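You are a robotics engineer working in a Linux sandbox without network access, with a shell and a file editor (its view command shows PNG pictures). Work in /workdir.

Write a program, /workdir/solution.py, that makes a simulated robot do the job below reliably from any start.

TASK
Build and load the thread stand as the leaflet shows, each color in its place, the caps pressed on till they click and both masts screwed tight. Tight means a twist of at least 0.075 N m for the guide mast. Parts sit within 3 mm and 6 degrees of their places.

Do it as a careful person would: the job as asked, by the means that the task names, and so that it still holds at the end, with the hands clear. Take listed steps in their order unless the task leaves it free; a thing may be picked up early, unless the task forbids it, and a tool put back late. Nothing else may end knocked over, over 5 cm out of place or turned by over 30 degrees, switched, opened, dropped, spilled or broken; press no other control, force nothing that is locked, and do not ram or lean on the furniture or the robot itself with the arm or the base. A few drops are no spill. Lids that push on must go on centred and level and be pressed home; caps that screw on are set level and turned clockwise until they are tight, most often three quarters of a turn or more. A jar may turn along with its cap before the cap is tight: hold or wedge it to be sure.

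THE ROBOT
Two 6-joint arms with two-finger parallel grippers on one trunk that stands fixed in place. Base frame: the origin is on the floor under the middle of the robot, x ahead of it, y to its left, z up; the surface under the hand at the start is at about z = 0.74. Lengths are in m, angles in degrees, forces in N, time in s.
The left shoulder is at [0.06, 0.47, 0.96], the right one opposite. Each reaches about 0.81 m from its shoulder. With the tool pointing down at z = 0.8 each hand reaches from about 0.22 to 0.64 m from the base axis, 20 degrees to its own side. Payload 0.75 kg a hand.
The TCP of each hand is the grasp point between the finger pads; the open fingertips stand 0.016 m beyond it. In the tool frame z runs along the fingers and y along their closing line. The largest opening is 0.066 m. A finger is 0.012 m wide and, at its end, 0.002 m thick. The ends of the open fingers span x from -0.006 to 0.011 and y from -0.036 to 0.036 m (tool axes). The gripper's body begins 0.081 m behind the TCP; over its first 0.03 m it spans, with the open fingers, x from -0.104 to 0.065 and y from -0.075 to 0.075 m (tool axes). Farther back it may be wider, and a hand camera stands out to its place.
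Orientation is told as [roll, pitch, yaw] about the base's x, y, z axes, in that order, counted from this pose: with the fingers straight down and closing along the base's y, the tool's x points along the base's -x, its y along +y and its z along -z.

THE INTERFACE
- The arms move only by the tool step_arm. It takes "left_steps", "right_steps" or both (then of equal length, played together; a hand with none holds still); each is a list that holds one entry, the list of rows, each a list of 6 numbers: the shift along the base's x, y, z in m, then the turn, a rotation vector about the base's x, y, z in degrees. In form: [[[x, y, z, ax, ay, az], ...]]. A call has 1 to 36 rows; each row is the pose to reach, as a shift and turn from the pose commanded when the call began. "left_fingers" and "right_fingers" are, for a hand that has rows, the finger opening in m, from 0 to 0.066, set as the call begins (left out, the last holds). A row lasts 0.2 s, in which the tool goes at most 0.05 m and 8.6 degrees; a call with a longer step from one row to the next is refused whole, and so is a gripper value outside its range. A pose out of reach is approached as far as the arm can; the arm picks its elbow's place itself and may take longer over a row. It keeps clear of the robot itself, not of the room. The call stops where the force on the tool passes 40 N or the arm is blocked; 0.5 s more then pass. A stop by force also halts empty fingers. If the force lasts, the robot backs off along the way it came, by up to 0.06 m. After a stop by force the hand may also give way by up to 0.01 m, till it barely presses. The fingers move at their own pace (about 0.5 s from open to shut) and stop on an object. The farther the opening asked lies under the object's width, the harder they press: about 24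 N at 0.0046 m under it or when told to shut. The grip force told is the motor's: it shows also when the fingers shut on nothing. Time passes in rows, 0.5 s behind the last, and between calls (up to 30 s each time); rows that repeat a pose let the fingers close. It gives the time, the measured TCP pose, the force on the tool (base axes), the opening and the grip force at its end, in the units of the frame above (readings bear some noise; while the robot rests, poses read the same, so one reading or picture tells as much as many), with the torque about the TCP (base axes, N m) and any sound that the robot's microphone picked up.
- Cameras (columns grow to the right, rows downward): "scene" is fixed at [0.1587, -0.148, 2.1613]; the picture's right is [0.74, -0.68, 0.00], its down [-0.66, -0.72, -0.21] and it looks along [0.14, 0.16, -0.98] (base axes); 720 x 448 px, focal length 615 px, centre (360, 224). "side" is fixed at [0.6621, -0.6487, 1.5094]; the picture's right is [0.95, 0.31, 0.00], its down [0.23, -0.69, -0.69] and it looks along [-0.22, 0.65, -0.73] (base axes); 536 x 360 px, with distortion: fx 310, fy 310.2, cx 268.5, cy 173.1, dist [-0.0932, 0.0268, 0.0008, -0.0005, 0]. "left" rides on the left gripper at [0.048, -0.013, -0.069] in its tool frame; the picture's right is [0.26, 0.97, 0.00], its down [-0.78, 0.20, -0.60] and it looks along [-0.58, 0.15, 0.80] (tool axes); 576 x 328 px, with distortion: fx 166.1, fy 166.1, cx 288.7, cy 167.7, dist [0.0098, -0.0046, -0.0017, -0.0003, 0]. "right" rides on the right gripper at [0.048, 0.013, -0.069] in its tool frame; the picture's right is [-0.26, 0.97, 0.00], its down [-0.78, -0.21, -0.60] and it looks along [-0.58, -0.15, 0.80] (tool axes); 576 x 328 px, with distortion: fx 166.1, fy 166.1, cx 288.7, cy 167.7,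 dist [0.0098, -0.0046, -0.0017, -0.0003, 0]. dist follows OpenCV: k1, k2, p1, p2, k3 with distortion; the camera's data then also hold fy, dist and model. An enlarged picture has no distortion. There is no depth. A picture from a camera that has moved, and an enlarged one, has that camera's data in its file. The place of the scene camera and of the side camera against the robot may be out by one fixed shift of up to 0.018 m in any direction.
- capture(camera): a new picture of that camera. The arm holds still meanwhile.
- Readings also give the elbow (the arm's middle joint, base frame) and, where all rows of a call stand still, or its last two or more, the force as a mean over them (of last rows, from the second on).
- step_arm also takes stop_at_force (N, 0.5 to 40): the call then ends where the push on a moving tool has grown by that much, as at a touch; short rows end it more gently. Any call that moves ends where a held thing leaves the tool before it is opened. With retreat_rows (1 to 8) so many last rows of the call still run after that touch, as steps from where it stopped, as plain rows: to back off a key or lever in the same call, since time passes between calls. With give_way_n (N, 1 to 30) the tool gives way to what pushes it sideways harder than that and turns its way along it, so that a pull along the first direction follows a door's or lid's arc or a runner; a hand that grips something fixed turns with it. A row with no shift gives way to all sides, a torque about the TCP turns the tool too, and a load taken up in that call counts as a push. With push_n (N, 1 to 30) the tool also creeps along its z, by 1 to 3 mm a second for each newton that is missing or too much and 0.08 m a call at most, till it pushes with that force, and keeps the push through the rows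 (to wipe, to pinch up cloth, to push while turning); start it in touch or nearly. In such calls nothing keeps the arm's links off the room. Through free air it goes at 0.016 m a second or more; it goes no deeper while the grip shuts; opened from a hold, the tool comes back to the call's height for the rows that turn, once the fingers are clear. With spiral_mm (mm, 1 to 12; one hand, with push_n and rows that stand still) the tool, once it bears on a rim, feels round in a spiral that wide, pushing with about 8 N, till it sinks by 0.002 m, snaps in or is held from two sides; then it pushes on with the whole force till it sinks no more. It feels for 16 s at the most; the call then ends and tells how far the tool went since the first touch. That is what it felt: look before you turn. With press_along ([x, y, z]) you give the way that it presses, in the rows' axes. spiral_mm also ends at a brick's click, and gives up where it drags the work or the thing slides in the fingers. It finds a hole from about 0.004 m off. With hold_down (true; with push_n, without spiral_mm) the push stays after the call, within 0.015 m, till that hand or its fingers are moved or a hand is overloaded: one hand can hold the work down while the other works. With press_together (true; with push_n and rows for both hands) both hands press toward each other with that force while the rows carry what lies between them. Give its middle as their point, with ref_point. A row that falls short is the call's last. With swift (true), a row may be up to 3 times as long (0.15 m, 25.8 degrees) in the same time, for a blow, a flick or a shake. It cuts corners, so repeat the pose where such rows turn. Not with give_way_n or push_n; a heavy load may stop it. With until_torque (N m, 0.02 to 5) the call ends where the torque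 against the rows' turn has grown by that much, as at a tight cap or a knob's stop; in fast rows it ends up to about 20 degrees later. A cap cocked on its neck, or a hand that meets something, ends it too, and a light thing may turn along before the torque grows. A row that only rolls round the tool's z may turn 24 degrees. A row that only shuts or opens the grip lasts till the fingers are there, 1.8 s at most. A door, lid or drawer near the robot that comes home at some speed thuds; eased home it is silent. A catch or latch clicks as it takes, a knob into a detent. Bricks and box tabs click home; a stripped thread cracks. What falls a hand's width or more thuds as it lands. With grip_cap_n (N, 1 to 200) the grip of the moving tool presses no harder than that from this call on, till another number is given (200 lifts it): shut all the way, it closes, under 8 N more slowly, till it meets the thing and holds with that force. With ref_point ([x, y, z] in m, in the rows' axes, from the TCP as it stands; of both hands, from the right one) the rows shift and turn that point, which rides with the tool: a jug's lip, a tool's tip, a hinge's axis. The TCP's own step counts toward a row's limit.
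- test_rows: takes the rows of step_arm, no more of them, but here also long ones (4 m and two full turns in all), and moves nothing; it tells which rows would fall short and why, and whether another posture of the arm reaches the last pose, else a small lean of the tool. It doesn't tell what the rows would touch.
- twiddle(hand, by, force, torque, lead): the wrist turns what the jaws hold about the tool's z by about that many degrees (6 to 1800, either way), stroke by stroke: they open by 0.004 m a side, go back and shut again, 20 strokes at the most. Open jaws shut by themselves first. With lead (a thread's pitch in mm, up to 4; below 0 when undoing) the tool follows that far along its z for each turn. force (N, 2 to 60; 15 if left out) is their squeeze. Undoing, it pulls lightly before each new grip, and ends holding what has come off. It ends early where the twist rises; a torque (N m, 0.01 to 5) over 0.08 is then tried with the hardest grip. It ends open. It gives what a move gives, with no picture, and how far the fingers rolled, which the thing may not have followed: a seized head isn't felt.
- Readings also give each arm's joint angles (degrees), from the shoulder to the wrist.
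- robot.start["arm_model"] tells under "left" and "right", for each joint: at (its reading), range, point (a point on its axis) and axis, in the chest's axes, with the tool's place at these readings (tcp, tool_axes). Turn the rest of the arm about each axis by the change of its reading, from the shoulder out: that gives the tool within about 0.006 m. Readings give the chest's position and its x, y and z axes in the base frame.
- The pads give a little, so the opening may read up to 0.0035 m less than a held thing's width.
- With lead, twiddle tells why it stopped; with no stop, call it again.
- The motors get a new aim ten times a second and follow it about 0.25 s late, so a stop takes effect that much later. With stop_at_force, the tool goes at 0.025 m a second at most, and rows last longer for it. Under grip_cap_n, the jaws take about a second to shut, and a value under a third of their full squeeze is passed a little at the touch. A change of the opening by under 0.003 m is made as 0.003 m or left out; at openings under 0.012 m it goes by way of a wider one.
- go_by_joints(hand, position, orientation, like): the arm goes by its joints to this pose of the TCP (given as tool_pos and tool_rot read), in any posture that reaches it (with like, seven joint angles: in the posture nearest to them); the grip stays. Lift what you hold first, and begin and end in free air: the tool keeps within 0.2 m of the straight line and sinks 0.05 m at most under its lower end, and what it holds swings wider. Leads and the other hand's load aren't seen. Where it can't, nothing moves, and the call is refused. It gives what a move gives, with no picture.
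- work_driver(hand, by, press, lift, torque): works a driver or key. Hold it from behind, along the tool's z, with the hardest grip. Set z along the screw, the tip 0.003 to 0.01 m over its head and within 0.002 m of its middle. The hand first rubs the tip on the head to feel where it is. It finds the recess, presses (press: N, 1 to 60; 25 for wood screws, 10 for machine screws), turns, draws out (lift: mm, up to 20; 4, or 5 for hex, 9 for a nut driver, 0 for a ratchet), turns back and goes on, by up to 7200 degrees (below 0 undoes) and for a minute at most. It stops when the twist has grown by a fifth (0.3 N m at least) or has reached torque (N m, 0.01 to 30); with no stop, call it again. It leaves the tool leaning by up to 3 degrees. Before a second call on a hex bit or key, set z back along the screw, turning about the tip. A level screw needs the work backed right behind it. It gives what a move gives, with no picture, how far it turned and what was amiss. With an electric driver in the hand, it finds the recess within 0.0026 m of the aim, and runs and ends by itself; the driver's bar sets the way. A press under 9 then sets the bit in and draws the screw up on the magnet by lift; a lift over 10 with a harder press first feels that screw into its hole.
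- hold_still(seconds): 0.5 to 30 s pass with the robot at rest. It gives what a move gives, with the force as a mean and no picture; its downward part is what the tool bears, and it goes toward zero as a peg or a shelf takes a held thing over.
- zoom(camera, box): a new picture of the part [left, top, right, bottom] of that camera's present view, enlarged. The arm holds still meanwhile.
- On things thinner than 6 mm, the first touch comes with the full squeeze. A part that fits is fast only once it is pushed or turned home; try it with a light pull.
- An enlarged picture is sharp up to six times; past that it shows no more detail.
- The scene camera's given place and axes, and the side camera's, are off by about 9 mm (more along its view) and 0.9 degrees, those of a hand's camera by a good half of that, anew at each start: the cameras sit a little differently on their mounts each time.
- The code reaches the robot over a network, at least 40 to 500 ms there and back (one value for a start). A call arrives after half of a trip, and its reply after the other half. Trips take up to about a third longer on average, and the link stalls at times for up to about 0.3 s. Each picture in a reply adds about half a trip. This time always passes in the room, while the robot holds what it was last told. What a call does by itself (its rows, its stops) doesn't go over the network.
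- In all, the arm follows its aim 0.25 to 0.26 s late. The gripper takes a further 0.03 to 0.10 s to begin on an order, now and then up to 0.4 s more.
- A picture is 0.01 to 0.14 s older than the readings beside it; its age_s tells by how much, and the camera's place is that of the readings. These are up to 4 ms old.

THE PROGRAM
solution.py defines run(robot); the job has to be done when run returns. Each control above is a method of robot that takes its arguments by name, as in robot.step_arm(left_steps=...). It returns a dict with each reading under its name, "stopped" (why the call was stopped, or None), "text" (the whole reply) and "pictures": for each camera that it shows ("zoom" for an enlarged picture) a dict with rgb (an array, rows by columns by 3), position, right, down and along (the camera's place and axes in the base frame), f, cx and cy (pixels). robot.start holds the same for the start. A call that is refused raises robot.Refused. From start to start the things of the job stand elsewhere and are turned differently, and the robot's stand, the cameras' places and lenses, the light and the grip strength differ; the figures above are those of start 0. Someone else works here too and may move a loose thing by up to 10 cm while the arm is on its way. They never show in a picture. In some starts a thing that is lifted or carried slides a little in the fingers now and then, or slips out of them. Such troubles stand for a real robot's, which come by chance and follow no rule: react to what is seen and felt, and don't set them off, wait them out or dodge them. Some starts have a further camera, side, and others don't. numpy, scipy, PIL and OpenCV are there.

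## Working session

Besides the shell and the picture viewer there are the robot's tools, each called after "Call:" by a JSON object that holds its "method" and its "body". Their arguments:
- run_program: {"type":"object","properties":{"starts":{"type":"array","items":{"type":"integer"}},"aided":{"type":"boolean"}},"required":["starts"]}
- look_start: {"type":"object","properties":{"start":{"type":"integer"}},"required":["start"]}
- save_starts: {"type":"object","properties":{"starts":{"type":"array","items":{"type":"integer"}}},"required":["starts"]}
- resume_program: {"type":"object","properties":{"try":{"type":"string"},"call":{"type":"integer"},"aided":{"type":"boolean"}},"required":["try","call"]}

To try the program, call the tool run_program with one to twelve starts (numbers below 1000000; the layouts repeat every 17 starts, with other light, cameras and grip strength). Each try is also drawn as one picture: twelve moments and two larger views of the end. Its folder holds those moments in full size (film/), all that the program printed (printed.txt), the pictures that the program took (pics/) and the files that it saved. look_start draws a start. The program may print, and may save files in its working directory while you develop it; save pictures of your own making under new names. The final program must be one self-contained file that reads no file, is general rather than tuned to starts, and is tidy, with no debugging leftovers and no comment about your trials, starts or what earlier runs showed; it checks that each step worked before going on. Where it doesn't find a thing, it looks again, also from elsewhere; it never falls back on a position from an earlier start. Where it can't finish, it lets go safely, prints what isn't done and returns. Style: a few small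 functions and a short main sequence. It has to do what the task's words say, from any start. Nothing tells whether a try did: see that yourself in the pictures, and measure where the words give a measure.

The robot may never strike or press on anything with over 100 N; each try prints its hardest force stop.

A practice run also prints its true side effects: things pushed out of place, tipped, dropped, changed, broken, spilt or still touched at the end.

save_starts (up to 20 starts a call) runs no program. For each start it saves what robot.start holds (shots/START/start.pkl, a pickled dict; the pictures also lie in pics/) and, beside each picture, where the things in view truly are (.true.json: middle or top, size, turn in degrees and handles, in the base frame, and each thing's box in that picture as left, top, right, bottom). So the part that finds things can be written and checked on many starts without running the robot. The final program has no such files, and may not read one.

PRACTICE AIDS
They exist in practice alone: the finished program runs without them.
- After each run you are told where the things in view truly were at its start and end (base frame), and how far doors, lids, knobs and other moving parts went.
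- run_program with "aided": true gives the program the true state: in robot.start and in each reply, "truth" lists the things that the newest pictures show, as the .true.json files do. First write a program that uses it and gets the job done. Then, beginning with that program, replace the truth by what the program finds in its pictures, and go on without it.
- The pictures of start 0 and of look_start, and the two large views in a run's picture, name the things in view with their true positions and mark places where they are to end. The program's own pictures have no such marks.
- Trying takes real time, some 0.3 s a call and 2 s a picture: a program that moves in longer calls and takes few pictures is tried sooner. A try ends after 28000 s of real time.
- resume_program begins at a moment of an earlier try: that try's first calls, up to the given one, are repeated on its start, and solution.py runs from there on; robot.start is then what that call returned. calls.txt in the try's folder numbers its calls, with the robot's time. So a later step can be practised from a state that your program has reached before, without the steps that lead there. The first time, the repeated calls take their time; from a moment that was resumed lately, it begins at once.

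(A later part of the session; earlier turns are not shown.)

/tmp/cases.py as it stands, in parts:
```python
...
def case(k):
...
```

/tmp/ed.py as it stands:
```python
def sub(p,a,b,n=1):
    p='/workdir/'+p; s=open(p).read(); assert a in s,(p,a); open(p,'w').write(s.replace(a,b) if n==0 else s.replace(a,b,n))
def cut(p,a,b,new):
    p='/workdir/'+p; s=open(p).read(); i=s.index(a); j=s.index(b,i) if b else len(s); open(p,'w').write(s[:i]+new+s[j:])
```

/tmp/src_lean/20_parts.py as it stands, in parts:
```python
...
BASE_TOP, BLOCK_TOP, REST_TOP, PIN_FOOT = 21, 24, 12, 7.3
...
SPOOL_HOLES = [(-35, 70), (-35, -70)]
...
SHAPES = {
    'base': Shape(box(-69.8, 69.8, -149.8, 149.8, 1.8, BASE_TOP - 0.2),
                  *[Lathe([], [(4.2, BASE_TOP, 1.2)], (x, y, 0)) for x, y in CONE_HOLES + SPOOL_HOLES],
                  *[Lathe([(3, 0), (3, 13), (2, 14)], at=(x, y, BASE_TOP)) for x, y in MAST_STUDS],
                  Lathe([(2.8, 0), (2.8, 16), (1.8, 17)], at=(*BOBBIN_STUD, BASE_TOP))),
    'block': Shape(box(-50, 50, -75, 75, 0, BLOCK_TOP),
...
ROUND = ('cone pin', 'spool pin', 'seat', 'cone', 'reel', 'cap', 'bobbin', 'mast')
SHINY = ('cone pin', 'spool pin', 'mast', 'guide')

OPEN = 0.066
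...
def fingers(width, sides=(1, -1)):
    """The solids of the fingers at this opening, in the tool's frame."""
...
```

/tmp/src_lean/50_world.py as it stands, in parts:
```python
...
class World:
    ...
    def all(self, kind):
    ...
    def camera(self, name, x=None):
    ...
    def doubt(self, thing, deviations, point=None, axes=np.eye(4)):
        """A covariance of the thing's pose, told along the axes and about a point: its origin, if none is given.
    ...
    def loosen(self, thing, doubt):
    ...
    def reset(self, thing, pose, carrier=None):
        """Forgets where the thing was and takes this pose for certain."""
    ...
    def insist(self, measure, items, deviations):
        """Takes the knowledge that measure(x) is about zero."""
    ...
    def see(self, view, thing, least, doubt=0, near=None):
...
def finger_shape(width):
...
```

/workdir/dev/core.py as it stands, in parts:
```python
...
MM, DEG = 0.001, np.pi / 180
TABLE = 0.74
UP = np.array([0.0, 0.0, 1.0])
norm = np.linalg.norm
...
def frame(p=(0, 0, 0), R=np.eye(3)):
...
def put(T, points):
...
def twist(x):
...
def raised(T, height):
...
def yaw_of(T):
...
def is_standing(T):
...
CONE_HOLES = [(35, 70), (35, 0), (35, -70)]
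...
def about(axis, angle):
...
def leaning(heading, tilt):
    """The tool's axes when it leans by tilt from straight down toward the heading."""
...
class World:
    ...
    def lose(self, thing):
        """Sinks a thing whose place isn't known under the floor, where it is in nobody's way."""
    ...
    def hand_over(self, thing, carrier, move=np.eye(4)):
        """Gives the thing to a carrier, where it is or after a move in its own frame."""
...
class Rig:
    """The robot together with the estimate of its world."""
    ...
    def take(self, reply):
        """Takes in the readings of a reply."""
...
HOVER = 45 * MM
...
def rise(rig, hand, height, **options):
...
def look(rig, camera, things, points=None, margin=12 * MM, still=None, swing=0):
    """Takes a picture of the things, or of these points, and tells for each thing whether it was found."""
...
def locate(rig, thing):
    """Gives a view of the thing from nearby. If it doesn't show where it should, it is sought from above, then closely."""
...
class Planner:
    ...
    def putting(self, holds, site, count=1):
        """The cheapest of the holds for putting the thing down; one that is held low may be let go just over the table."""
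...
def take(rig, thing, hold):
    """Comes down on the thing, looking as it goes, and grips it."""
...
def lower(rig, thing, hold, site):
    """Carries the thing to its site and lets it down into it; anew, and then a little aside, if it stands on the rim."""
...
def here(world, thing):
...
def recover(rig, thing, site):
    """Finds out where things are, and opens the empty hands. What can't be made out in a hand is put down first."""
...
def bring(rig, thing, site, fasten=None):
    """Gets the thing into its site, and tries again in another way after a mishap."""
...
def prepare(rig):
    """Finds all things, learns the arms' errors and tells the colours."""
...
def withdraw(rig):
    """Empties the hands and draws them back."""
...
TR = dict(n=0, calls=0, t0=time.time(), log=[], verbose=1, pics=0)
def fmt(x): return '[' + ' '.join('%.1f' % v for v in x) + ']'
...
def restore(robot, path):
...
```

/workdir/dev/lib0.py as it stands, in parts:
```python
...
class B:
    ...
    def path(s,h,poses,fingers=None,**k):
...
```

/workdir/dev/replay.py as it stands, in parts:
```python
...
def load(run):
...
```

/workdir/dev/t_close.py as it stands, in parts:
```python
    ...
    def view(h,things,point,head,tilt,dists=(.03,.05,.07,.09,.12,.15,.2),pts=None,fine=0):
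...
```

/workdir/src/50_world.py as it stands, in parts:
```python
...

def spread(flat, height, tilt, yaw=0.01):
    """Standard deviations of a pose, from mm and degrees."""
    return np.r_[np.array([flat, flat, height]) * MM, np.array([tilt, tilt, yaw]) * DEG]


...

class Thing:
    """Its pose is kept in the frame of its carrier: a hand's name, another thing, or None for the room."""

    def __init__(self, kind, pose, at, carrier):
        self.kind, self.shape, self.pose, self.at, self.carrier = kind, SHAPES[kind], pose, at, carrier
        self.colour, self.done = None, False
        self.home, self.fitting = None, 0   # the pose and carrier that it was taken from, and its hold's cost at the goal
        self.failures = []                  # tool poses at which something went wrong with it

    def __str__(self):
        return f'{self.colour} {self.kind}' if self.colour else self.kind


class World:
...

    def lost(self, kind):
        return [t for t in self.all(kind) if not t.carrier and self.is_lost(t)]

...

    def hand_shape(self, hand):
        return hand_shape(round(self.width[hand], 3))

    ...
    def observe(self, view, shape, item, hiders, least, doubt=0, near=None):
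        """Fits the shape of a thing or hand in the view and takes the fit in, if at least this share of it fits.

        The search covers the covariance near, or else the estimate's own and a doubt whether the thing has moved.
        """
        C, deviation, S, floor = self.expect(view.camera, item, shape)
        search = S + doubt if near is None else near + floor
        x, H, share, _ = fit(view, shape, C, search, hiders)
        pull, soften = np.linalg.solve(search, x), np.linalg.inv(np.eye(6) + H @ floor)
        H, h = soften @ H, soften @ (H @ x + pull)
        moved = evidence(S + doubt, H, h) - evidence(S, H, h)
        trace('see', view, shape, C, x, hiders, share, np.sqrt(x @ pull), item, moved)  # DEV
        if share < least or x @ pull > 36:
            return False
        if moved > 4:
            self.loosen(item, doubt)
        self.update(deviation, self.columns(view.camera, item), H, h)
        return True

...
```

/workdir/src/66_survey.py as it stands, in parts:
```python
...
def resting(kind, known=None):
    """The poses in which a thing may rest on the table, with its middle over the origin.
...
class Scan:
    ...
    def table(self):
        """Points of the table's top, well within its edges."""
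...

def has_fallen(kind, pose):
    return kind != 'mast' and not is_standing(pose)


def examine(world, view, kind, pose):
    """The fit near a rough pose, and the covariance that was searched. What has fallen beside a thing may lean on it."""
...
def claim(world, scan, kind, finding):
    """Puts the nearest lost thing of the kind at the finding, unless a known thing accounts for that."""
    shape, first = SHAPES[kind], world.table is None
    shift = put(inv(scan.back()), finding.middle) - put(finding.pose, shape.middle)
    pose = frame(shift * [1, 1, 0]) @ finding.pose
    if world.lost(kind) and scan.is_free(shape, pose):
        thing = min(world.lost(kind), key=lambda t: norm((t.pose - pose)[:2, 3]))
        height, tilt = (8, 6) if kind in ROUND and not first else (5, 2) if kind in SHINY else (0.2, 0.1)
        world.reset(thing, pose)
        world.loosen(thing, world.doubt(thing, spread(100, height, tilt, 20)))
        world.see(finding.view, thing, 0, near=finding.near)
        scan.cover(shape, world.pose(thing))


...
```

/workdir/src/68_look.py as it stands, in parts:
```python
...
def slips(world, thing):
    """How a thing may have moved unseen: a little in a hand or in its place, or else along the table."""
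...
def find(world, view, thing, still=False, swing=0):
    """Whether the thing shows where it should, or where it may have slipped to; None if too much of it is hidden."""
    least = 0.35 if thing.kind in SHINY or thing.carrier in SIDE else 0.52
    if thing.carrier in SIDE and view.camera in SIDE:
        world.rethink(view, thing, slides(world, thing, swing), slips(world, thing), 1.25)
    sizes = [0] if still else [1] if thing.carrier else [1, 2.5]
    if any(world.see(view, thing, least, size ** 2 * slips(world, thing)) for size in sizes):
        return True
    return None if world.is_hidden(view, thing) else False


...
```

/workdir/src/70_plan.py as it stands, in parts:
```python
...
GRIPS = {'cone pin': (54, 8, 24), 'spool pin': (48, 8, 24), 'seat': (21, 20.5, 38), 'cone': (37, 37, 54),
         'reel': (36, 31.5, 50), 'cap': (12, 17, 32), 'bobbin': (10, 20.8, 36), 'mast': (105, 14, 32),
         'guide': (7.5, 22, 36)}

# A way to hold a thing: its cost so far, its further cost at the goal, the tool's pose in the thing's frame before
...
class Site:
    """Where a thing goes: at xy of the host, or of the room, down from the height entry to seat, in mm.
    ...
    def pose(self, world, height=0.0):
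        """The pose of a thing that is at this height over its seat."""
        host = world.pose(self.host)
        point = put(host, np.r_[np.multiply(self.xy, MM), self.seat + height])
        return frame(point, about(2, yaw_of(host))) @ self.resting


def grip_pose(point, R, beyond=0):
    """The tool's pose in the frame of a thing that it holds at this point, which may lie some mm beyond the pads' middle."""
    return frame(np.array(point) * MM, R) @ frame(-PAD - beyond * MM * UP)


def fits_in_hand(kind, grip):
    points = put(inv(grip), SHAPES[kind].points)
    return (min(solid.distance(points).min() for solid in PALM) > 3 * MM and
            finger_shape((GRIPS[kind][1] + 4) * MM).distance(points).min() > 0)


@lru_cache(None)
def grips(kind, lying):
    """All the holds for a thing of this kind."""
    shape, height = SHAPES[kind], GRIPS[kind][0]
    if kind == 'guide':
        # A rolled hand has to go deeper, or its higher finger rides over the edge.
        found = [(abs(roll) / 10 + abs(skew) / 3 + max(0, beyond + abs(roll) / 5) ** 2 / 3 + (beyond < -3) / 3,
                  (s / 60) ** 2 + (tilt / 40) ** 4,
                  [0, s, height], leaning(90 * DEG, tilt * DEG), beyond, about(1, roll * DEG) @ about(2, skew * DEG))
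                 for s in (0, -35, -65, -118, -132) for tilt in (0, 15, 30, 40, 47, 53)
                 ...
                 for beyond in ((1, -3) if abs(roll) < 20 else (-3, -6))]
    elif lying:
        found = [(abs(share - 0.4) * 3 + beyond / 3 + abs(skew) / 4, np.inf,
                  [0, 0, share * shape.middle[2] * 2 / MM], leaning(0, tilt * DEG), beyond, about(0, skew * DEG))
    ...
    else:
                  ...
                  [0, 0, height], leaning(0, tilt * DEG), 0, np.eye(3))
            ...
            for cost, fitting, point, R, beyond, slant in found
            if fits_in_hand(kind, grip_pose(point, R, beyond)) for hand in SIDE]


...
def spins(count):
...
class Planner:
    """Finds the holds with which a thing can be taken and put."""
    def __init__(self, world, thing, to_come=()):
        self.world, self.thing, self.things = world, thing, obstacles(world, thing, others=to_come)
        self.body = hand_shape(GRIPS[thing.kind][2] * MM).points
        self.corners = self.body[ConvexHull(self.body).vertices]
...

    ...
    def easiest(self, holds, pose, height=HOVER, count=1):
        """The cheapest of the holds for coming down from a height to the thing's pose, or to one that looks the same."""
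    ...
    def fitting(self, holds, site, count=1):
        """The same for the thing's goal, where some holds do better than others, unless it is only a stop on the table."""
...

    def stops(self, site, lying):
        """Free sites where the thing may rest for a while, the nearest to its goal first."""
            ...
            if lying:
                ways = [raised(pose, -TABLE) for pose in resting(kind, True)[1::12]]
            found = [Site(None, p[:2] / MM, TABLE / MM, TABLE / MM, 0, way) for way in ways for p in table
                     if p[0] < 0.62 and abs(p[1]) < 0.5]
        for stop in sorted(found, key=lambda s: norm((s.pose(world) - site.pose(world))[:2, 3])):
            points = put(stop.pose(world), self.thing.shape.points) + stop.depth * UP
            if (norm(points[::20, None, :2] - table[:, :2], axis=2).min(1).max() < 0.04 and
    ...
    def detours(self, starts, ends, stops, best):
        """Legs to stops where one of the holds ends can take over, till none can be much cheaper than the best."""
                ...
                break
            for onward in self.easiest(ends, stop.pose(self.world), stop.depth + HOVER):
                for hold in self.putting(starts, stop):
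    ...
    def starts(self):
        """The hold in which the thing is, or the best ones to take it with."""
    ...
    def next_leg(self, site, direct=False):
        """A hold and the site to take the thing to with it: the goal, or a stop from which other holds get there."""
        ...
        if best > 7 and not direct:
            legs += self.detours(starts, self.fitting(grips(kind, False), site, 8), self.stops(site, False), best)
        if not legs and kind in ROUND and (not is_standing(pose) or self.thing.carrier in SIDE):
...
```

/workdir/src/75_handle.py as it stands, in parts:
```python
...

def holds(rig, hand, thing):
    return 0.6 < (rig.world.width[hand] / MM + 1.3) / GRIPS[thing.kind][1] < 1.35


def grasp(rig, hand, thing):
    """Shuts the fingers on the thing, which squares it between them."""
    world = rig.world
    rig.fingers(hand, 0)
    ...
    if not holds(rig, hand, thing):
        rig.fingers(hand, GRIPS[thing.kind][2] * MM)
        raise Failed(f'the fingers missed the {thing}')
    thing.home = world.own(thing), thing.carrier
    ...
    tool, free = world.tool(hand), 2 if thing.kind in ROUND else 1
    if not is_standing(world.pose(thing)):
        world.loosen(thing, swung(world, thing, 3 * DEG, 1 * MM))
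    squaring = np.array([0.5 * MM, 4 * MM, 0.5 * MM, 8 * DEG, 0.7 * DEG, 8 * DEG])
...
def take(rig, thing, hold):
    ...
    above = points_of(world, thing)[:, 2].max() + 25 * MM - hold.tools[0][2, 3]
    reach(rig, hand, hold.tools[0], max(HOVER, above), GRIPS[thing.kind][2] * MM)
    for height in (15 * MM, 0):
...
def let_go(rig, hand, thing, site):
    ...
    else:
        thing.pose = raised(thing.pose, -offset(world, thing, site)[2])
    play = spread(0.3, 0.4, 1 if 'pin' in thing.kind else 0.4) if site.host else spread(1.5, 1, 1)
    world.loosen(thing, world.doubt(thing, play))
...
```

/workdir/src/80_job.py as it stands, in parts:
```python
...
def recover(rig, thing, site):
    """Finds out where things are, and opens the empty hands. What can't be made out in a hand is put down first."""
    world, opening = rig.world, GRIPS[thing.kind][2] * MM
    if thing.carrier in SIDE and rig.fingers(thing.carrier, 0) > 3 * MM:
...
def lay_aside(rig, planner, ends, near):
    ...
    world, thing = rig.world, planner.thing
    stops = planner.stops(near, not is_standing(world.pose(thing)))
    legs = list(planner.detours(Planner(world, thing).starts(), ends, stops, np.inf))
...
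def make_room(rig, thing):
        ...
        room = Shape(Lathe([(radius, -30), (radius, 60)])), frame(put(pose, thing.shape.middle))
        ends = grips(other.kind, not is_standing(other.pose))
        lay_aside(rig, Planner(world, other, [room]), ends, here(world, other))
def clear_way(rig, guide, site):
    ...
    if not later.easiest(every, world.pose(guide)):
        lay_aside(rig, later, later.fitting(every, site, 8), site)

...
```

```bash
cd /workdir && python - <<'E'
exec(open('/tmp/ed.py').read())
sub('src/20_parts.py',"SHINY = ('cone pin', 'spool pin', 'mast', 'guide')","SHINY = ('cone pin', 'spool pin', 'mast')")
sub('src/66_survey.py',"(5, 2) if kind in SHINY else","(5, 2) if kind in ('mast', 'guide') else")
# --- table constraint
sub('src/66_survey.py','''def has_fallen(kind, pose):
    return kind != 'mast' and not is_standing(pose)


''','')
sub('src/50_world.py','''class Thing:''','''def has_fallen(kind, pose):
    return kind != 'mast' and not is_standing(pose)


class Thing:''')
sub('src/50_world.py','''    def lost(self, kind):''','''    def is_lying(self, thing):
        return not is_standing(self.pose(thing))

    def lost(self, kind):''')
sub('src/50_world.py','''    def hand_shape(self, hand):''','''    def keep_above_table(self, thing):
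        """Takes the knowledge that no end of a thing reaches into the table."""
        for _ in range(3):
            lowest = thing.shape.points[(thing.shape.points @ self.pose(thing)[2, :3]).argmin()]
            height = lambda x: put(self.pose(thing, x), lowest)[2:] - TABLE
            if height(self.x) < -1 * MM:
                self.insist(height, [thing], [0.5 * MM])

    def hand_shape(self, hand):''')
sub('src/50_world.py','''        if share < least or x @ pull > 36:
            return False''','''        fitted = self.camera(view.camera) @ C @ twist(x)
        sunk = isinstance(item, Thing) and has_fallen(item.kind, fitted) and put(fitted, shape.points)[:, 2].min() < SUNK
        if share < least or x @ pull > 36 or sunk:
            return False''')
sub('src/50_world.py','''def spread(flat,''','''SUNK = TABLE - 14 * MM    # a fit that reaches lower than this is wrong


def spread(flat,''')
sub('src/68_look.py','''    if any(world.see(view, thing, least, size ** 2 * slips(world, thing)) for size in sizes):
        return True''','''    if any(world.see(view, thing, least, size ** 2 * slips(world, thing)) for size in sizes):
        if thing.kind in GRIPS and not thing.carrier:
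            world.keep_above_table(thing)
        return True''')
# --- grips
sub('src/70_plan.py',"""         'guide': (7.5, 22, 36)}
""","""         'guide': (7.5, 22, 36), 'brim': (1.5, 36, 50)}
# How far those that have to be set up again may still be tipped when they are let go, in degrees.
TIPPED = {'seat': 40, 'cap': 48, 'bobbin': 30}
""")
sub('src/70_plan.py','''        return frame(point, about(2, yaw_of(host))) @ self.resting
''','''        return frame(point, about(2, yaw_of(host))) @ self.resting

    def is_tipped(self):
        """Whether the thing is let go so that it rights itself."""
        return 0.5 < self.resting[2, 2] < 0.99

    def settled(self, world):
        """The pose that the thing comes to rest in."""
        return frame(np.r_[self.pose(world)[:2, 3], TABLE]) if self.is_tipped() else self.pose(world)


def measures(kind, lying):
    """The entry of GRIPS for a thing; a fallen cap can only be taken by its brim."""
    return GRIPS['brim' if kind == 'cap' and lying else kind]
''')
sub('src/70_plan.py','def fits_in_hand(kind, grip):','def fits_in_hand(kind, width, grip):')
sub('src/70_plan.py','finger_shape((GRIPS[kind][1] + 4) * MM)','finger_shape((width + 4) * MM)')
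sub('src/70_plan.py','shape, height = SHAPES[kind], GRIPS[kind][0]','shape, (height, width, _) = SHAPES[kind], measures(kind, lying)')
sub('src/70_plan.py','''    elif lying:
''','''    elif lying and kind == 'cap':
        found = [(0, np.inf, [0, 0, height], leaning(0, tilt * DEG), 0, np.eye(3))
                 for tilt in (-105, -90, -75, 75, 90, 105, 120)]
    elif lying:
''')
sub('src/70_plan.py','if fits_in_hand(kind, grip_pose(point, R, beyond))','if fits_in_hand(kind, width, grip_pose(point, R, beyond))')
sub('src/70_plan.py','hand_shape(GRIPS[thing.kind][2] * MM).points','hand_shape(measures(thing.kind, world.is_lying(thing))[2] * MM).points')
sub('src/70_plan.py','''    def stops(self, site, lying):''','''    def ends(self, site):
        """The best holds for the goal among those with which the thing can be taken off the table."""
        holds = grips(self.thing.kind, False)
        return self.fitting([hold for hold in holds if put(hold.grip, self.corners)[:, 2].min() > -0.5 * MM], site, 8)

    def stops(self, site, lying):''')
sub('src/70_plan.py','''                ways = [raised(pose, -TABLE) for pose in resting(kind, True)[1::12]]
''','''                ways = [raised(pose, -TABLE) for pose in resting(kind, True)[1::12]]
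            elif kind in TIPPED and world.is_lying(self.thing):
                R = about(1, TIPPED[kind] * DEG)
                ways += list(spins(6) @ frame(-(self.thing.shape.points @ R[2]).min() * UP, R))
''')
sub('src/70_plan.py','self.easiest(ends, stop.pose(self.world), stop.depth + HOVER)','self.easiest(ends, stop.settled(self.world), stop.depth + HOVER)')
sub('src/70_plan.py','self.detours(starts, self.fitting(grips(kind, False), site, 8), self.stops','self.detours(starts, self.ends(site), self.stops')
sub('src/80_job.py','later.fitting(every, site, 8)','later.ends(site)')
sub('src/80_job.py',"stops = planner.stops(near, not is_standing(world.pose(thing)))","stops = planner.stops(near, world.is_lying(thing))")
sub('src/80_job.py',"grips(other.kind, not is_standing(other.pose))","grips(other.kind, world.is_lying(other))")
sub('src/80_job.py',"world, opening = rig.world, GRIPS[thing.kind][2] * MM","world, opening = rig.world, GRIPS[thing.kind][2] * MM")
sub('src/75_handle.py','''def holds(rig, hand, thing):
    return 0.6 < (rig.world.width[hand] / MM + 1.3) / GRIPS[thing.kind][1] < 1.35
''','''def holds(rig, hand, thing):
    return 0.6 < (rig.world.width[hand] / MM + 1.3) / measures(thing.kind, rig.world.is_lying(thing))[1] < 1.35


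def opening_for(world, thing):
    return measures(thing.kind, world.is_lying(thing))[2] * MM
''')
sub('src/75_handle.py','''        rig.fingers(hand, GRIPS[thing.kind][2] * MM)
        raise''','''        rig.fingers(hand, opening_for(world, thing))
        raise''')
sub('src/75_handle.py','max(HOVER, above), GRIPS[thing.kind][2] * MM)','max(HOVER, above), opening_for(world, thing))')
sub('src/75_handle.py','    if not is_standing(world.pose(thing)):\n','    if world.is_lying(thing):\n')
sub('src/75_handle.py','''    rig.fingers(hand, GRIPS[thing.kind][2] * MM)
    if site.host:''','''    rig.fingers(hand, np.clip(world.width[hand] + 12 * MM, opening_for(world, thing), OPEN))
    if site.host:''')
sub('src/75_handle.py','''    else:
        thing.pose = raised(thing.pose, -offset''','''    elif site.is_tipped():
        world.reset(thing, site.settled(world))
        world.loosen(thing, world.doubt(thing, spread(6, 0, 0)))
    else:
        thing.pose = raised(thing.pose, -offset''')
E
python dev/build.py core; cat > /tmp/p2.py <<'E'
import sys; sys.path.insert(0,'/tmp')
from cases import *
for k in ('178','182','177','179'):
    rig,w,th=case(k); base=w.all('base')[0]
    if k=='179': th.pose=raised(th.pose,-0.0057); w.loosen(th,w.doubt(th,spread(1,3,1)))
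    w.keep_above_table(th); print(k,w.pose(th)[:3,3],w.pose(th)[:3,2])
    site={'178':lambda:Site([p for p in w.all('cone pin') if not any(c.carrier is p for c in w.all('seat'))][0],(0,0),90,13.7),
      '182':lambda:Site([p for p in w.all('spool pin') if not any(c.carrier is p for c in w.all('cap'))][0],(0,0),76,65,3),
      '177':lambda:Site(base,SPOOL_HOLES[0],BASE_TOP,PIN_FOOT),'179':lambda:Site(base,(35,0),196,182)}[k]()
    t0=time.process_time(); P=Planner(w,th); print(' starts',len(P.starts()),'ends',len(P.ends(site)))
    try:
        h,s=P.next_leg(site); print(' ',h.hand,round(h.cost,1),s is site,s.is_tipped(),s.pose(w)[:3,3],[round(float(np.degrees(np.arccos(-t[2,2])))) for t in h.tools],'%.1fs'%(time.process_time()-t0))
    except Failed as e: print(' ',e,'%.1fs'%(time.process_time()-t0))
E
python /tmp/p2.py
```

```text
178 [0.402 0.335 0.764] [-0.73  -0.51  -0.455]
 starts 14 ends 8
  left 2.6 False True [ 0.337 -0.     0.755] [12, 66] 2.2s
182 [ 0.527 -0.164  0.755] [-0.572  0.507 -0.645]
 starts 0 ends 8
  no hand can bring the cap to its place 1.1s
177 [ 0.624 -0.047  0.744] [-0.375 -0.927 -0.006]
 starts 5 ends 8
  right 18.4 False False [ 0.433 -0.026  0.746] [21, 75] 1.5s
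179 [ 0.583 -0.1    0.741] [ 0.053 -0.003  0.999]
 starts 12 ends 8
  right 12.0 True False [ 0.506 -0.085  0.921] [15, 15] 2.0s
```

```bash
cd /workdir && cat > dev/t_right.py <<'E'

def run(robot):
    rig = Rig(robot); prepare(rig); world = rig.world
    for kind in ('seat', 'cap', 'bobbin', 'seat', 'cap'):
        try:
            thing = [t for t in world.all(kind) if not t.done][0]
            P = Planner(world, thing); near = here(world, thing); starts = P.easiest(grips(kind, False), world.pose(thing), count=20)
            legs = []
            for stop in islice(Planner(world, thing).stops(near, False), 12):
                for yaw in spins(8):
                    R = about(1, (85 if kind == 'bobbin' else 97) * DEG)
                    s = Site(None, stop.xy, 740, 740, 0, yaw @ frame((0.006 - (thing.shape.points @ R[2]).min()) * UP, R))
                    legs += [(h.cost, h, s) for h in P.putting(starts, s)]
                if legs: break
            if not legs: print('NO WAY TO TOPPLE', kind); thing.done = True; continue
            _, hold, s = min(legs, key=lambda l: l[0])
            take(rig, thing, hold); rise(rig, hold.hand, 35 * MM); look(rig, hold.hand, [thing])
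            lower(rig, thing, hold, s); world.hand_over(thing, None); rig.fingers(hold.hand, OPEN); rise(rig, hold.hand, 50 * MM)
            print('TOPPLED', kind, 'call', TR['calls'], fmt(world.pose(thing)[:3, 3] / MM)); world.lose(thing)
            recover(rig, thing, near); print('FOUND', fmt(world.pose(thing)[:3, 3] / MM), fmt(world.pose(thing)[:3, 2] * 10))
            goal = next(Planner(world, thing).stops(near, False)); goal.resting = np.eye(4)
            bring(rig, thing, goal); print('RIGHTED', kind, 'call', TR['calls'], fmt(world.pose(thing)[:3, 3] / MM))
        except Failed as e:
            print('FAILED', kind, e); withdraw(rig)
        thing.done = True
    withdraw(rig)
E
python dev/build.py dev/t_right.py
```

```text
2121 lines
```

Call:
{"method": "run_program", "body": {"starts": [176,178]}}

```text
start 176: the program ran to its end; ended at 180 s after 99 calls; force stops 0; side effects: none; picture: runs/052_start176/film.png
truly, at the start (base frame, m): thread stand base middle [0.471, -0.091, 0.759], turned -87.0 degrees; cone pin middle [0.443, -0.293, 0.791], turned -73.0 degrees; cone seat middle [0.333, 0.167, 0.756], turned -47.0 degrees; thread cone middle [0.715, 0.135, 0.775], turned -92.0 degrees; cone pin middle [0.458, -0.341, 0.791], turned -73.0 degrees; cone seat middle [0.314, 0.026, 0.756], turned -49.0 degrees; thread cone middle [0.565, 0.257, 0.775], turned -136.0 degrees; cone pin middle [0.472, -0.389, 0.791], turned -73.0 degrees; cone seat middle [0.489, 0.392, 0.756], turned 170.0 degrees; thread cone middle [0.352, 0.333, 0.775], turned -111.0 degrees; spool pin middle [0.403, -0.331, 0.784], turned -73.0 degrees; thread reel middle [0.634, 0.131, 0.765], turned -159.0 degrees; spool pin middle [0.417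, -0.379, 0.784], turned -73.0 degrees; thread reel middle [0.357, -0.175, 0.765], turned -83.0 degrees; wound bobbin middle [0.296, -0.139, 0.746], turned -19.0 degrees; thread guide middle [0.604, -0.09, 0.756], turned -91.0 degrees
truly, at the end (base frame, m): thread stand base middle [0.471, -0.091, 0.759], turned -87.0 degrees; cone pin middle [0.443, -0.293, 0.791], turned -73.0 degrees; cone seat middle [0.333, 0.167, 0.756], turned -47.0 degrees; thread cone middle [0.715, 0.135, 0.775], turned -92.0 degrees; cone pin middle [0.458, -0.341, 0.791], turned -73.0 degrees; cone seat middle [0.314, 0.026, 0.756], turned -49.0 degrees; thread cone middle [0.565, 0.257, 0.775], turned -136.0 degrees; cone pin middle [0.472, -0.389, 0.791], turned -73.0 degrees; cone seat middle [0.489, 0.392, 0.756], turned 170.0 degrees; thread cone middle [0.352, 0.333, 0.775], turned -111.0 degrees; spool pin middle [0.403, -0.331, 0.784], turned -73.0 degrees; thread reel middle [0.634, 0.131, 0.765], turned -159.0 degrees; spool pin middle [0.417, -0.379, 0.784], turned -73.0 degrees; thread reel middle [0.357, -0.175, 0.765], turned -83.0 degrees; wound bobbin middle [0.312, -0.118, 0.746], turned -12.0 degrees; thread guide middle [0.604, -0.09, 0.756], turned -91.0 degrees
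NO WAY TO TOPPLE seat
NO WAY TO TOPPLE cap
FOUND [312.1 -96.3 739.9] [-0.2 -0.2 10.0]
RIGHTED bobbin call 98 [312.7 -120.8 739.3]
NO WAY TO TOPPLE seat
NO WAY TO TOPPLE cap
real time 144 s, cpu 46 s, calls 99

start 178: the program ran to its end; ended at 243 s after 115 calls; force stops 0; side effects: none; picture: runs/052_start178/film.png
truly, at the start (base frame, m): thread stand base middle [0.475, -0.112, 0.759], turned -89.0 degrees; cone pin middle [0.504, -0.313, 0.791], turned -91.0 degrees; cone seat middle [0.322, 0.061, 0.756], turned -141.0 degrees; thread cone middle [0.347, -0.083, 0.775], turned 138.0 degrees; cone pin middle [0.503, -0.363, 0.791], turned -91.0 degrees; cone seat middle [0.405, 0.36, 0.756], turned 118.0 degrees; thread cone middle [0.429, 0.118, 0.775], turned 162.0 degrees; cone pin middle [0.502, -0.413, 0.791], turned -91.0 degrees; cone seat middle [0.354, 0.14, 0.756], turned 63.0 degrees; thread cone middle [0.308, 0.265, 0.775], turned -35.0 degrees; spool pin middle [0.454, -0.337, 0.784], turned -91.0 degrees; thread reel middle [0.542, 0.247, 0.765], turned -25.0 degrees; spool pin middle [0.453, -0.387, 0.784], turned -91.0 degrees; thread reel middle [0.518, 0.093, 0.765], turned -133.0 degrees; wound bobbin middle [0.46, -0.469, 0.746], turned 147.0 degrees; thread guide middle [0.598, -0.085, 0.756], turned -92.0 degrees
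truly, at the end (base frame, m): thread stand base middle [0.475, -0.112, 0.759], turned -89.0 degrees; cone pin middle [0.504, -0.313, 0.791], turned -91.0 degrees; cone seat middle [0.322, 0.061, 0.756], turned -141.0 degrees; thread cone middle [0.353, -0.022, 0.775], turned 140.0 degrees; cone pin middle [0.503, -0.363, 0.791], turned -91.0 degrees; cone seat middle [0.405, 0.36, 0.756], turned 118.0 degrees; thread cone middle [0.429, 0.118, 0.775], turned 162.0 degrees; cone pin middle [0.502, -0.413, 0.791], turned -91.0 degrees; cone seat middle [0.354, 0.14, 0.756], turned 63.0 degrees; thread cone middle [0.308, 0.265, 0.775], turned -35.0 degrees; spool pin middle [0.454, -0.337, 0.784], turned -91.0 degrees; thread reel middle [0.542, 0.247, 0.765], turned -25.0 degrees; spool pin middle [0.453, -0.387, 0.784], turned -91.0 degrees; thread reel middle [0.518, 0.093, 0.765], turned -133.0 degrees; wound bobbin middle [0.46, -0.475, 0.746], turned 7.0 degrees; thread guide middle [0.598, -0.085, 0.756], turned -92.0 degrees
NO WAY TO TOPPLE seat
NO WAY TO TOPPLE cap
FOUND [467.2 -505.0 742.9] [0.0 0.0 10.0]
RIGHTED bobbin call 114 [457.0 -480.8 740.8]
NO WAY TO TOPPLE seat
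NO WAY TO TOPPLE cap
real time 175 s, cpu 47 s, calls 115
```

```bash
cd /workdir && python - <<'E'
exec(open('/tmp/ed.py').read())
sub('dev/t_right.py',"('seat', 'cap', 'bobbin', 'seat', 'cap')","('seat', 'cap', 'seat', 'cap', 'bobbin')")
sub('dev/t_right.py',"for stop in islice(Planner(world, thing).stops(near, False), 12):","for up, stop in product((0.008, 0.02, 0.035, 0.05, 0.07), list(islice(Planner(world, thing).stops(near, False), 0, 60, 6))):")
sub('dev/t_right.py',"(85 if kind == 'bobbin' else 97)","(85 if kind == 'bobbin' else 105)")
sub('dev/t_right.py',"(0.006 - ","(up - ")
sub('dev/t_right.py',"print('TOPPLED', kind,","print('TOPPLED', kind, up,")
E
python dev/build.py dev/t_right.py; cat > /tmp/tt.py <<'E'
import sys; sys.path.insert(0,'/tmp')
from cases import *
rig,_=restore(None,'/workdir/runs/051_start180/ck_117.pkl'); world=rig.world
for kind in ('seat','cap'):
  for thing in world.all(kind):
    P = Planner(world, thing); near = here(world, thing); starts = P.easiest(grips(kind, False), world.pose(thing), count=20); legs=[]
    for up, stop in product((0.008, 0.02, 0.035, 0.05, 0.07), list(islice(Planner(world, thing).stops(near, False), 0, 60, 6))):
        for yaw in spins(8):
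            R = about(1, 105 * DEG)
            s = Site(None, stop.xy, 740, 740, 0, yaw @ frame((up - (thing.shape.points @ R[2]).min()) * UP, R))
            legs += [(h.cost, h, s) for h in P.putting(starts, s)]
        if legs: break
    print(kind,up,len(legs),len(starts))
E
time python /tmp/tt.py
```

```text
2121 lines
seat 0.05 3 8
seat 0.05 2 12
seat 0.05 1 16
cap 0.05 3 8
cap 0.05 2 8
real	0m4.370s
user	0m4.505s
sys	0m0.051s
```

Call:
{"method": "run_program", "body": {"starts": [176,178]}}

```text
start 176: the program ran to its end; ended at 724 s after 467 calls; force stops 0; side effects: none; picture: runs/053_start176/film.png
truly, at the start (base frame, m): thread stand base middle [0.471, -0.091, 0.759], turned -87.0 degrees; cone pin middle [0.443, -0.293, 0.791], turned -73.0 degrees; cone seat middle [0.333, 0.167, 0.756], turned -47.0 degrees; thread cone middle [0.715, 0.135, 0.775], turned -92.0 degrees; cone pin middle [0.458, -0.341, 0.791], turned -73.0 degrees; cone seat middle [0.314, 0.026, 0.756], turned -49.0 degrees; thread cone middle [0.565, 0.257, 0.775], turned -136.0 degrees; cone pin middle [0.472, -0.389, 0.791], turned -73.0 degrees; cone seat middle [0.489, 0.392, 0.756], turned 170.0 degrees; thread cone middle [0.352, 0.333, 0.775], turned -111.0 degrees; spool pin middle [0.403, -0.331, 0.784], turned -73.0 degrees; thread reel middle [0.634, 0.131, 0.765], turned -159.0 degrees; spool pin middle [0.417, -0.379, 0.784], turned -73.0 degrees; thread reel middle [0.357, -0.175, 0.765], turned -83.0 degrees; wound bobbin middle [0.296, -0.139, 0.746], turned -19.0 degrees; thread guide middle [0.604, -0.09, 0.756], turned -91.0 degrees
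truly, at the end (base frame, m): 
FOUND [405.3 265.8 761.9] [-3.0 -8.5 -4.3]
Trying again, as the seat does not sit in its place.
RIGHTED seat call 136 [349.3 156.5 739.4]
FOUND [411.3 -580.1 757.9] [0.1 -0.1 -10.0]
Trying again, as no hand can bring the cap to its place.
Trying again, as no hand can bring the cap to its place.
Trying again, as no hand can bring the cap to its place.
Trying again, as no hand can bring the cap to its place.
Trying again, as no hand can bring the cap to its place.
Trying again, as no hand can bring the cap to its place.
FAILED cap no hand can bring the cap to its place
FOUND [514.7 466.2 762.7] [7.6 -5.0 -4.2]
Trying again, as the seat does not sit in its place.
Trying again, as the seat is not where it was.
RIGHTED seat call 361 [504.3 398.6 740.1]
FOUND [562.0 -542.9 741.2] [-0.0 0.0 10.0]
RIGHTED cap call 413 [585.5 -479.0 740.1]
FOUND [303.0 -92.4 739.8] [-0.1 -0.1 10.0]
RIGHTED bobbin call 466 [304.2 -121.2 739.6]
real time 554 s, cpu 137 s, calls 467

start 178: the program ran to its end; ended at 1081 s after 580 calls; force stops 0; side effects: none; picture: runs/053_start178/film.png
truly, at the start (base frame, m): thread stand base middle [0.475, -0.112, 0.759], turned -89.0 degrees; cone pin middle [0.504, -0.313, 0.791], turned -91.0 degrees; cone seat middle [0.322, 0.061, 0.756], turned -141.0 degrees; thread cone middle [0.347, -0.083, 0.775], turned 138.0 degrees; cone pin middle [0.503, -0.363, 0.791], turned -91.0 degrees; cone seat middle [0.405, 0.36, 0.756], turned 118.0 degrees; thread cone middle [0.429, 0.118, 0.775], turned 162.0 degrees; cone pin middle [0.502, -0.413, 0.791], turned -91.0 degrees; cone seat middle [0.354, 0.14, 0.756], turned 63.0 degrees; thread cone middle [0.308, 0.265, 0.775], turned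 -35.0 degrees; spool pin middle [0.454, -0.337, 0.784], turned -91.0 degrees; thread reel middle [0.542, 0.247, 0.765], turned -25.0 degrees; spool pin middle [0.453, -0.387, 0.784], turned -91.0 degrees; thread reel middle [0.518, 0.093, 0.765], turned -133.0 degrees; wound bobbin middle [0.46, -0.469, 0.746], turned 147.0 degrees; thread guide middle [0.598, -0.085, 0.756], turned -92.0 degrees
truly, at the end (base frame, m): thread stand base middle [0.475, -0.112, 0.759], turned -89.0 degrees; cone pin middle [0.504, -0.313, 0.791], turned -91.0 degrees; cone seat middle [0.339, 0.042, 0.756], turned -137.0 degrees; thread cone middle [0.347, -0.083, 0.775], turned 138.0 degrees; cone pin middle [0.503, -0.363, 0.791], turned -91.0 degrees; cone seat middle [0.405, 0.36, 0.756], turned 118.0 degrees; thread cone middle [0.432, 0.119, 0.775], turned 163.0 degrees; cone pin middle [0.502, -0.413, 0.791], turned -91.0 degrees; cone seat middle [0.337, 0.122, 0.756], turned -174.0 degrees; thread cone middle [0.308, 0.265, 0.775], turned -35.0 degrees; spool pin middle [0.454, -0.337, 0.784], turned -91.0 degrees; thread reel middle [0.542, 0.247, 0.765], turned -25.0 degrees; spool pin middle [0.453, -0.387, 0.784], turned -91.0 degrees; thread reel middle [0.518, 0.093, 0.765], turned -133.0 degrees; wound bobbin middle [0.46, -0.476, 0.746], turned -8.0 degrees; thread guide middle [0.598, -0.085, 0.756], turned -92.0 degrees
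FOUND [387.6 100.6 739.7] [0.0 -0.0 10.0]
RIGHTED seat call 98 [338.4 38.1 739.7]
FOUND [631.2 -338.3 755.5] [6.3 3.3 -7.1]
Trying again, as no hand can bring the cap to its place.
Trying again, as no hand can bring the cap to its place.
Trying again, as no hand can bring the cap to its place.
Trying again, as no hand can bring the cap to its place.
Trying again, as no hand can bring the cap to its place.
Trying again, as no hand can bring the cap to its place.
FAILED cap no hand can bring the cap to its place
FOUND [353.7 262.3 740.1] [0.0 -0.0 10.0]
RIGHTED seat call 305 [336.1 118.5 739.6]
FOUND [894.6 -562.3 779.1] [-7.1 -0.7 -7.0]
Trying again, as no hand can bring the cap to its place.
Trying again, as no hand can bring the cap to its place.
Trying again, as no hand can bring the cap to its place.
Trying again, as no hand can bring the cap to its place.
Trying again, as no hand can bring the cap to its place.
Trying again, as no hand can bring the cap to its place.
FAILED cap no hand can bring the cap to its place
FOUND [476.5 -505.8 742.5] [-0.1 -0.0 10.0]
RIGHTED bobbin call 579 [456.8 -481.2 741.5]
real time 780 s, cpu 195 s, calls 580
```

```bash
cd /workdir; sed -n '/TOPPLED seat/,/RIGHTED seat/p' runs/053_start176/trace.txt | grep -v " s [a-z_]* n" | cut -c1-130 | head -60; grep "TOPPLED" runs/053_start17[68]/trace.txt | cut -c1-100
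```

```text
TOPPLED seat 0.05 call 68 [349.5 158.7 810.5]
#78 scan seat |45,43,41,136L,75L,57L,64L
   see 57 #80 r base n287 sh 0.78 sur 0.3 d[0.1 -0.2 0.3] r[-0.0 -0.0 0.0]
   see 58 #83 l seat n145 sh 0.82 sur 0.6 d[2.8 -0.7 1.1] r[-0.1 0.2 -0.0]
FOUND [405.3 265.8 761.9] [-3.0 -8.5 -4.3]
#83 == leg seat left cost 1.3 stop  t161
   see 59 #85 l seat n226 sh 0.79 sur 0.4 d[0.7 -0.3 0.9] r[0.2 -0.1 0.0]
   see 60 #87 l seat n228 sh 0.79 sur 0.2 d[-0.1 0.8 -0.3] r[0.6 -0.1 0.0]
#88 at [0.8 -1.4 1.3]
#89 grip seat 20.5
   see 61 #91 l seat n213 sh 0.83 sur 0.8 d[0.3 0.1 -0.6] r[-0.2 0.4 -0.0]
#91 == leg seat left cost 0.4 stop held t177
#93 swung left [-0.0 0.3 0.1 -0.9 -0.6 0.7]
   see 62 #95 l seat n216 sh 0.84 sur 0.9 d[0.1 -0.0 -0.4] r[0.1 -0.0 -0.0]
   see 63 #97 l seat n216 sh 0.85 sur 0.7 d[0.1 -0.0 -0.2] r[0.1 -0.0 -0.0]
#97 over [0.6 0.5 9.1]
#98 read [-0.3 -0.4 -0.7] [-3.3 5.9 7.1]
   see 64 #99 l seat n216 sh 0.82 sur 0.5 d[0.0 -0.0 -0.1] r[0.1 -0.0 -0.0]
#99 seen [-0.3 -0.4 -0.8] entry 0
   see 65 #102 l seat n224 sh 0.30 sur 4.6 d[9.1 -0.6 -0.9] r[-0.6 -4.4 -0.0]
   see 66 #102 l seat n225 sh 0.31 sur 3.6 d[8.3 -0.6 -0.3] r[-0.4 -3.7 -0.0]
#102 left seat [0.0 0.0 -14.8] tilt [0.0 0.0]
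Trying again, as the seat does not sit in its place.
#104 swung left [0.1 0.4 -0.2 -0.9 0.7 1.1]
   see 83 #116 r base n284 sh 0.79 sur 0.6 d[-0.2 -0.2 0.6] r[0.0 -0.0 0.1]
   see 84 #119 l seat n189 sh 0.79 sur 0.4 d[-0.2 0.2 -0.2] r[-0.2 -0.1 0.0]
#119 == leg seat left cost 0.3 goal  t217
   see 85 #121 l seat n298 sh 0.69 sur 0.9 d[-0.2 -0.0 -0.3] r[0.2 -0.1 -0.0]
   see 86 #123 l seat n282 sh 0.69 sur 0.2 d[-0.1 -0.1 0.1] r[-0.0 0.0 0.0]
#124 at [-0.8 -0.3 0.1]
#125 grip seat 21.1
   see 87 #127 l seat n226 sh 0.63 sur 0.7 d[0.1 -0.1 -0.0] r[0.2 -0.5 -0.0]
#127 == leg seat left cost 0.1 goal held t226
   see 88 #129 l seat n225 sh 0.63 sur 0.1 d[-0.0 -0.0 0.0] r[-0.0 -0.0 -0.0]
   see 89 #131 l seat n227 sh 0.67 sur 0.2 d[-0.0 0.0 0.0] r[0.1 0.1 -0.0]
#131 over [0.7 0.7 9.7]
#132 read [-0.0 -1.0 -0.3] [-6.4 7.0 6.8]
   see 90 #133 l seat n225 sh 0.63 sur 0.5 d[0.1 -0.0 -0.0] r[-0.1 -0.2 0.0]
#133 seen [-0.0 -1.0 -0.3] entry 0
   see 91 #136 l seat n293 sh 0.72 sur 0.7 d[0.1 -0.3 -0.7] r[-0.3 0.2 0.0]
#136 left seat [0.1 -1.4 -0.6] tilt [0.4 0.4]
RIGHTED seat call 136 [349.3 156.5 739.4]
TOPPLED seat 0.05 call 276 [504.3 398.0 811.4]
#286 scan seat |44,42,40,129L,75L,64L,61L
   see 247 #288 r base n287 sh 0.79 sur 0.3 d[-0.0 0.0 0.1] r[-0.0 0.0 -0.0]
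   see 248 #291 l seat n119 sh 0.88 sur 0.6 d[3.3 0.4 -0.2] r[-0.2 -0.1 -0.0]
FOUND [514.7 466.2 762.7] [7.6 -5.0 -4.2]
#291 == leg seat left cost 1.2 stop  t460
   see 249 #293 l seat n228 sh 0.80 sur 0.4 d[0.9 -0.1 0.1] r[0.0 0.2 -0.0]
   see 250 #295 l seat n229 sh 0.85 sur 0.3 d[0.6 -0.4 -0.7] r[-0.3 0.1 -0.0]
#296 at [-0.4 -0.4 0.8]
#297 grip seat 21.7
   see 251 #299 l seat n225 sh 0.88 sur 0.2 d[0.1 -0.1 0.2] r[-0.0 -0.1 0.0]
#299 == leg seat left cost 0.2 stop held t474
#301 swung left [0.1 0.6 -0.1 0.3 -0.2 -0.1]
   see 252 #303 l seat n222 sh 0.85 sur 0.2 d[0.1 0.0 0.0] r[0.0 -0.1 -0.0]
   see 253 #305 l seat n223 sh 0.83 sur 0.3 d[0.1 0.0 0.0] r[0.0 -0.0 0.0]
#305 over [0.1 0.7 9.3]
#306 read [1.0 -0.0 -0.4] [-7.3 2.1 8.8]
   see 254 #307 l seat n223 sh 0.80 sur 0.4 d[0.0 0.0 0.0] r[0.0 0.0 0.0]
runs/053_start176/trace.txt:TOPPLED seat 0.05 call 68 [349.5 158.7 810.5]
runs/053_start176/trace.txt:TOPPLED cap 0.05 call 157 [348.4 -482.5 805.6]
runs/053_start176/trace.txt:TOPPLED seat 0.05 call 276 [504.3 398.0 811.4]
runs/053_start176/trace.txt:TOPPLED cap 0.05 call 382 [584.6 -480.7 805.4]
runs/053_start176/trace.txt:TOPPLED bobbin 0.008 call 434 [302.6 -121.4 754.7]
runs/053_start178/trace.txt:TOPPLED seat 0.05 call 66 [338.1 37.0 814.3]
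runs/053_start178/trace.txt:TOPPLED cap 0.07 call 119 [614.5 -282.6 825.3]
runs/053_start178/trace.txt:TOPPLED seat 0.05 call 273 [338.4 120.0 811.8]
runs/053_start178/trace.txt:TOPPLED cap 0.05 call 326 [576.7 -442.6 805.8]
runs/053_start178/trace.txt:TOPPLED bobbin 0.008 call 548 [455.4 -481.6 756.5]
```

```bash
cd /workdir && python - <<'E'
exec(open('/tmp/ed.py').read())
sub('src/70_plan.py','for tilt in (-105, -90, -75, 75, 90, 105, 120)]','for tilt in range(-165, 181, 15)]')
sub('src/75_handle.py','spread(6, 0, 0)','spread(10, 0, 0)')
E
python dev/build.py core; cat > /tmp/tc.py <<'E'
import sys; sys.path.insert(0,'/tmp')
from cases import *
rig,w,th=case('182'); site=Site([p for p in w.all('spool pin') if not any(c.carrier is p for c in w.all('cap'))][0],(0,0),76,65,3)
print(sorted({round(float(np.degrees(np.arccos(-h.grip[2,2])))*int(np.sign(h.grip[0,2]) or 1)) for h in grips('cap',True)}))
R=resting('cap',True)[1:]
for xy in ((.631,-.338),(.35,-.1),(.35,.15),(.5,.15),(.5,-.5)):
    out=[]
    for rest in list(R[::7])+[frame([0,0,TABLE+.016],about(1,np.pi))]:
        w.reset(th,frame([*xy,0])@rest); P=Planner(w,th)
        try:
            h,s=P.next_leg(site); out.append('%s%.0f/%s'%('T' if s.is_tipped() else 'U' if s.resting[2,2]>.9 else 'L',h.cost,'-'.join(str(round(float(np.degrees(np.arccos(-t[2,2]))))) for t in h.tools)))
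        except Failed: out.append('no%d'%len(P.starts()))
    print(xy,out)
E
time python /tmp/tc.py
```

```text
[-165, -150, -135, -120, -105, -90, -75, -60, -45, -30, -15, 0, 15, 30, 45, 60, 75, 90, 105, 120, 135, 150, 165, 180]
(0.631, -0.338) ['L2/16-15', 'T1/30-57', 'L1/16-16', 'L1/61-61', 'L1/5-0', 'L1/15-61']
(0.35, -0.1) ['L1/16-16', 'T1/60-28', 'L1/0-0', 'L1/11-0', 'T1/29-57', 'L1/30-16']
(0.35, 0.15) ['L1/15-16', 'T1/30-57', 'L1/0-0', 'T1/29-57', 'T2/30-57', 'L1/60-16']
(0.5, 0.15) ['no0', 'no0', 'no0', 'no0', 'no0', 'no0']
(0.5, -0.5) ['T1/60-28', 'T1/30-57', 'T1/29-57', 'T1/29-57', 'T2/60-28', 'L1/30-16']
real	4m12.952s
user	4m12.883s
sys	0m0.060s
```

```bash
cd /workdir && grep -n -B3 "FOUND .631" runs/053_start178/trace.txt | cut -c1-100; (python dev/ck.py 051_start180 115 | tail -1) & N=$(grep -B1 "FOUND .631" runs/053_start178/trace.txt | grep -o '#[0-9]*' | tr -d '#'); python dev/ck.py 053_start178 $N | tail -1; wait
cat > dev/t_resume.py <<'E'

def run(robot):
    import glob
    at = lambda r: np.r_[r['right_tool_pos'], r['left_tool_pos']]
    best = min(glob.glob('/workdir/runs/05[13]_start*/ck_[0-9]*.pkl'), key=lambda f: norm(at(pickle.load(open(f, 'rb'))['reading']) - at(robot.start)))
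    rig, _ = restore(robot, best); world = rig.world; print(best)
    base = world.all('base')[0]
    fallen = lambda kind: [t for t in world.all(kind) if world.is_lying(t)][0]
    free = lambda holes: [Site(base, xy, BASE_TOP, PIN_FOOT) for xy in holes if not any(t.carrier is base and norm(t.pose[:2, 3] / MM - xy) < 5 for t in world.things)]
    try:
        if '053' in best:
            thing = fallen('cap'); goal = next(Planner(world, thing).stops(here(world, thing), False)); goal.resting = np.eye(4); goal.xy = (450, -480)
            bring(rig, thing, goal)
        elif '180' in best:
            thing = fallen('cone pin'); locate(rig, thing); bring(rig, thing, free(CONE_HOLES)[0])
        elif '177' in best:
            thing = fallen('spool pin'); locate(rig, thing); bring(rig, thing, free(SPOOL_HOLES)[0])
        print('DONE', fmt(world.pose(thing)[:3, 3] / MM))
    except Failed as e: print('FAILED', e)
    withdraw(rig)
E
python dev/build.py dev/t_resume.py
```

```text
148-#148 down [0.5 0.1 0.8] [-8.7 1.2 3.5]
149-   see 96 #151 r mast n166 sh 0.81 sur 0.5 d[0.4 1.0 -0.1] r[0.4 -0.2 -0.0]
150-#151 left mast [1.0 -0.6 -0.4] tilt [-49.3 -29.0]
151:FOUND [631.2 -338.3 755.5] [6.3 3.3 -7.1]
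resume at call 115
resume at call 151
2115 lines
```

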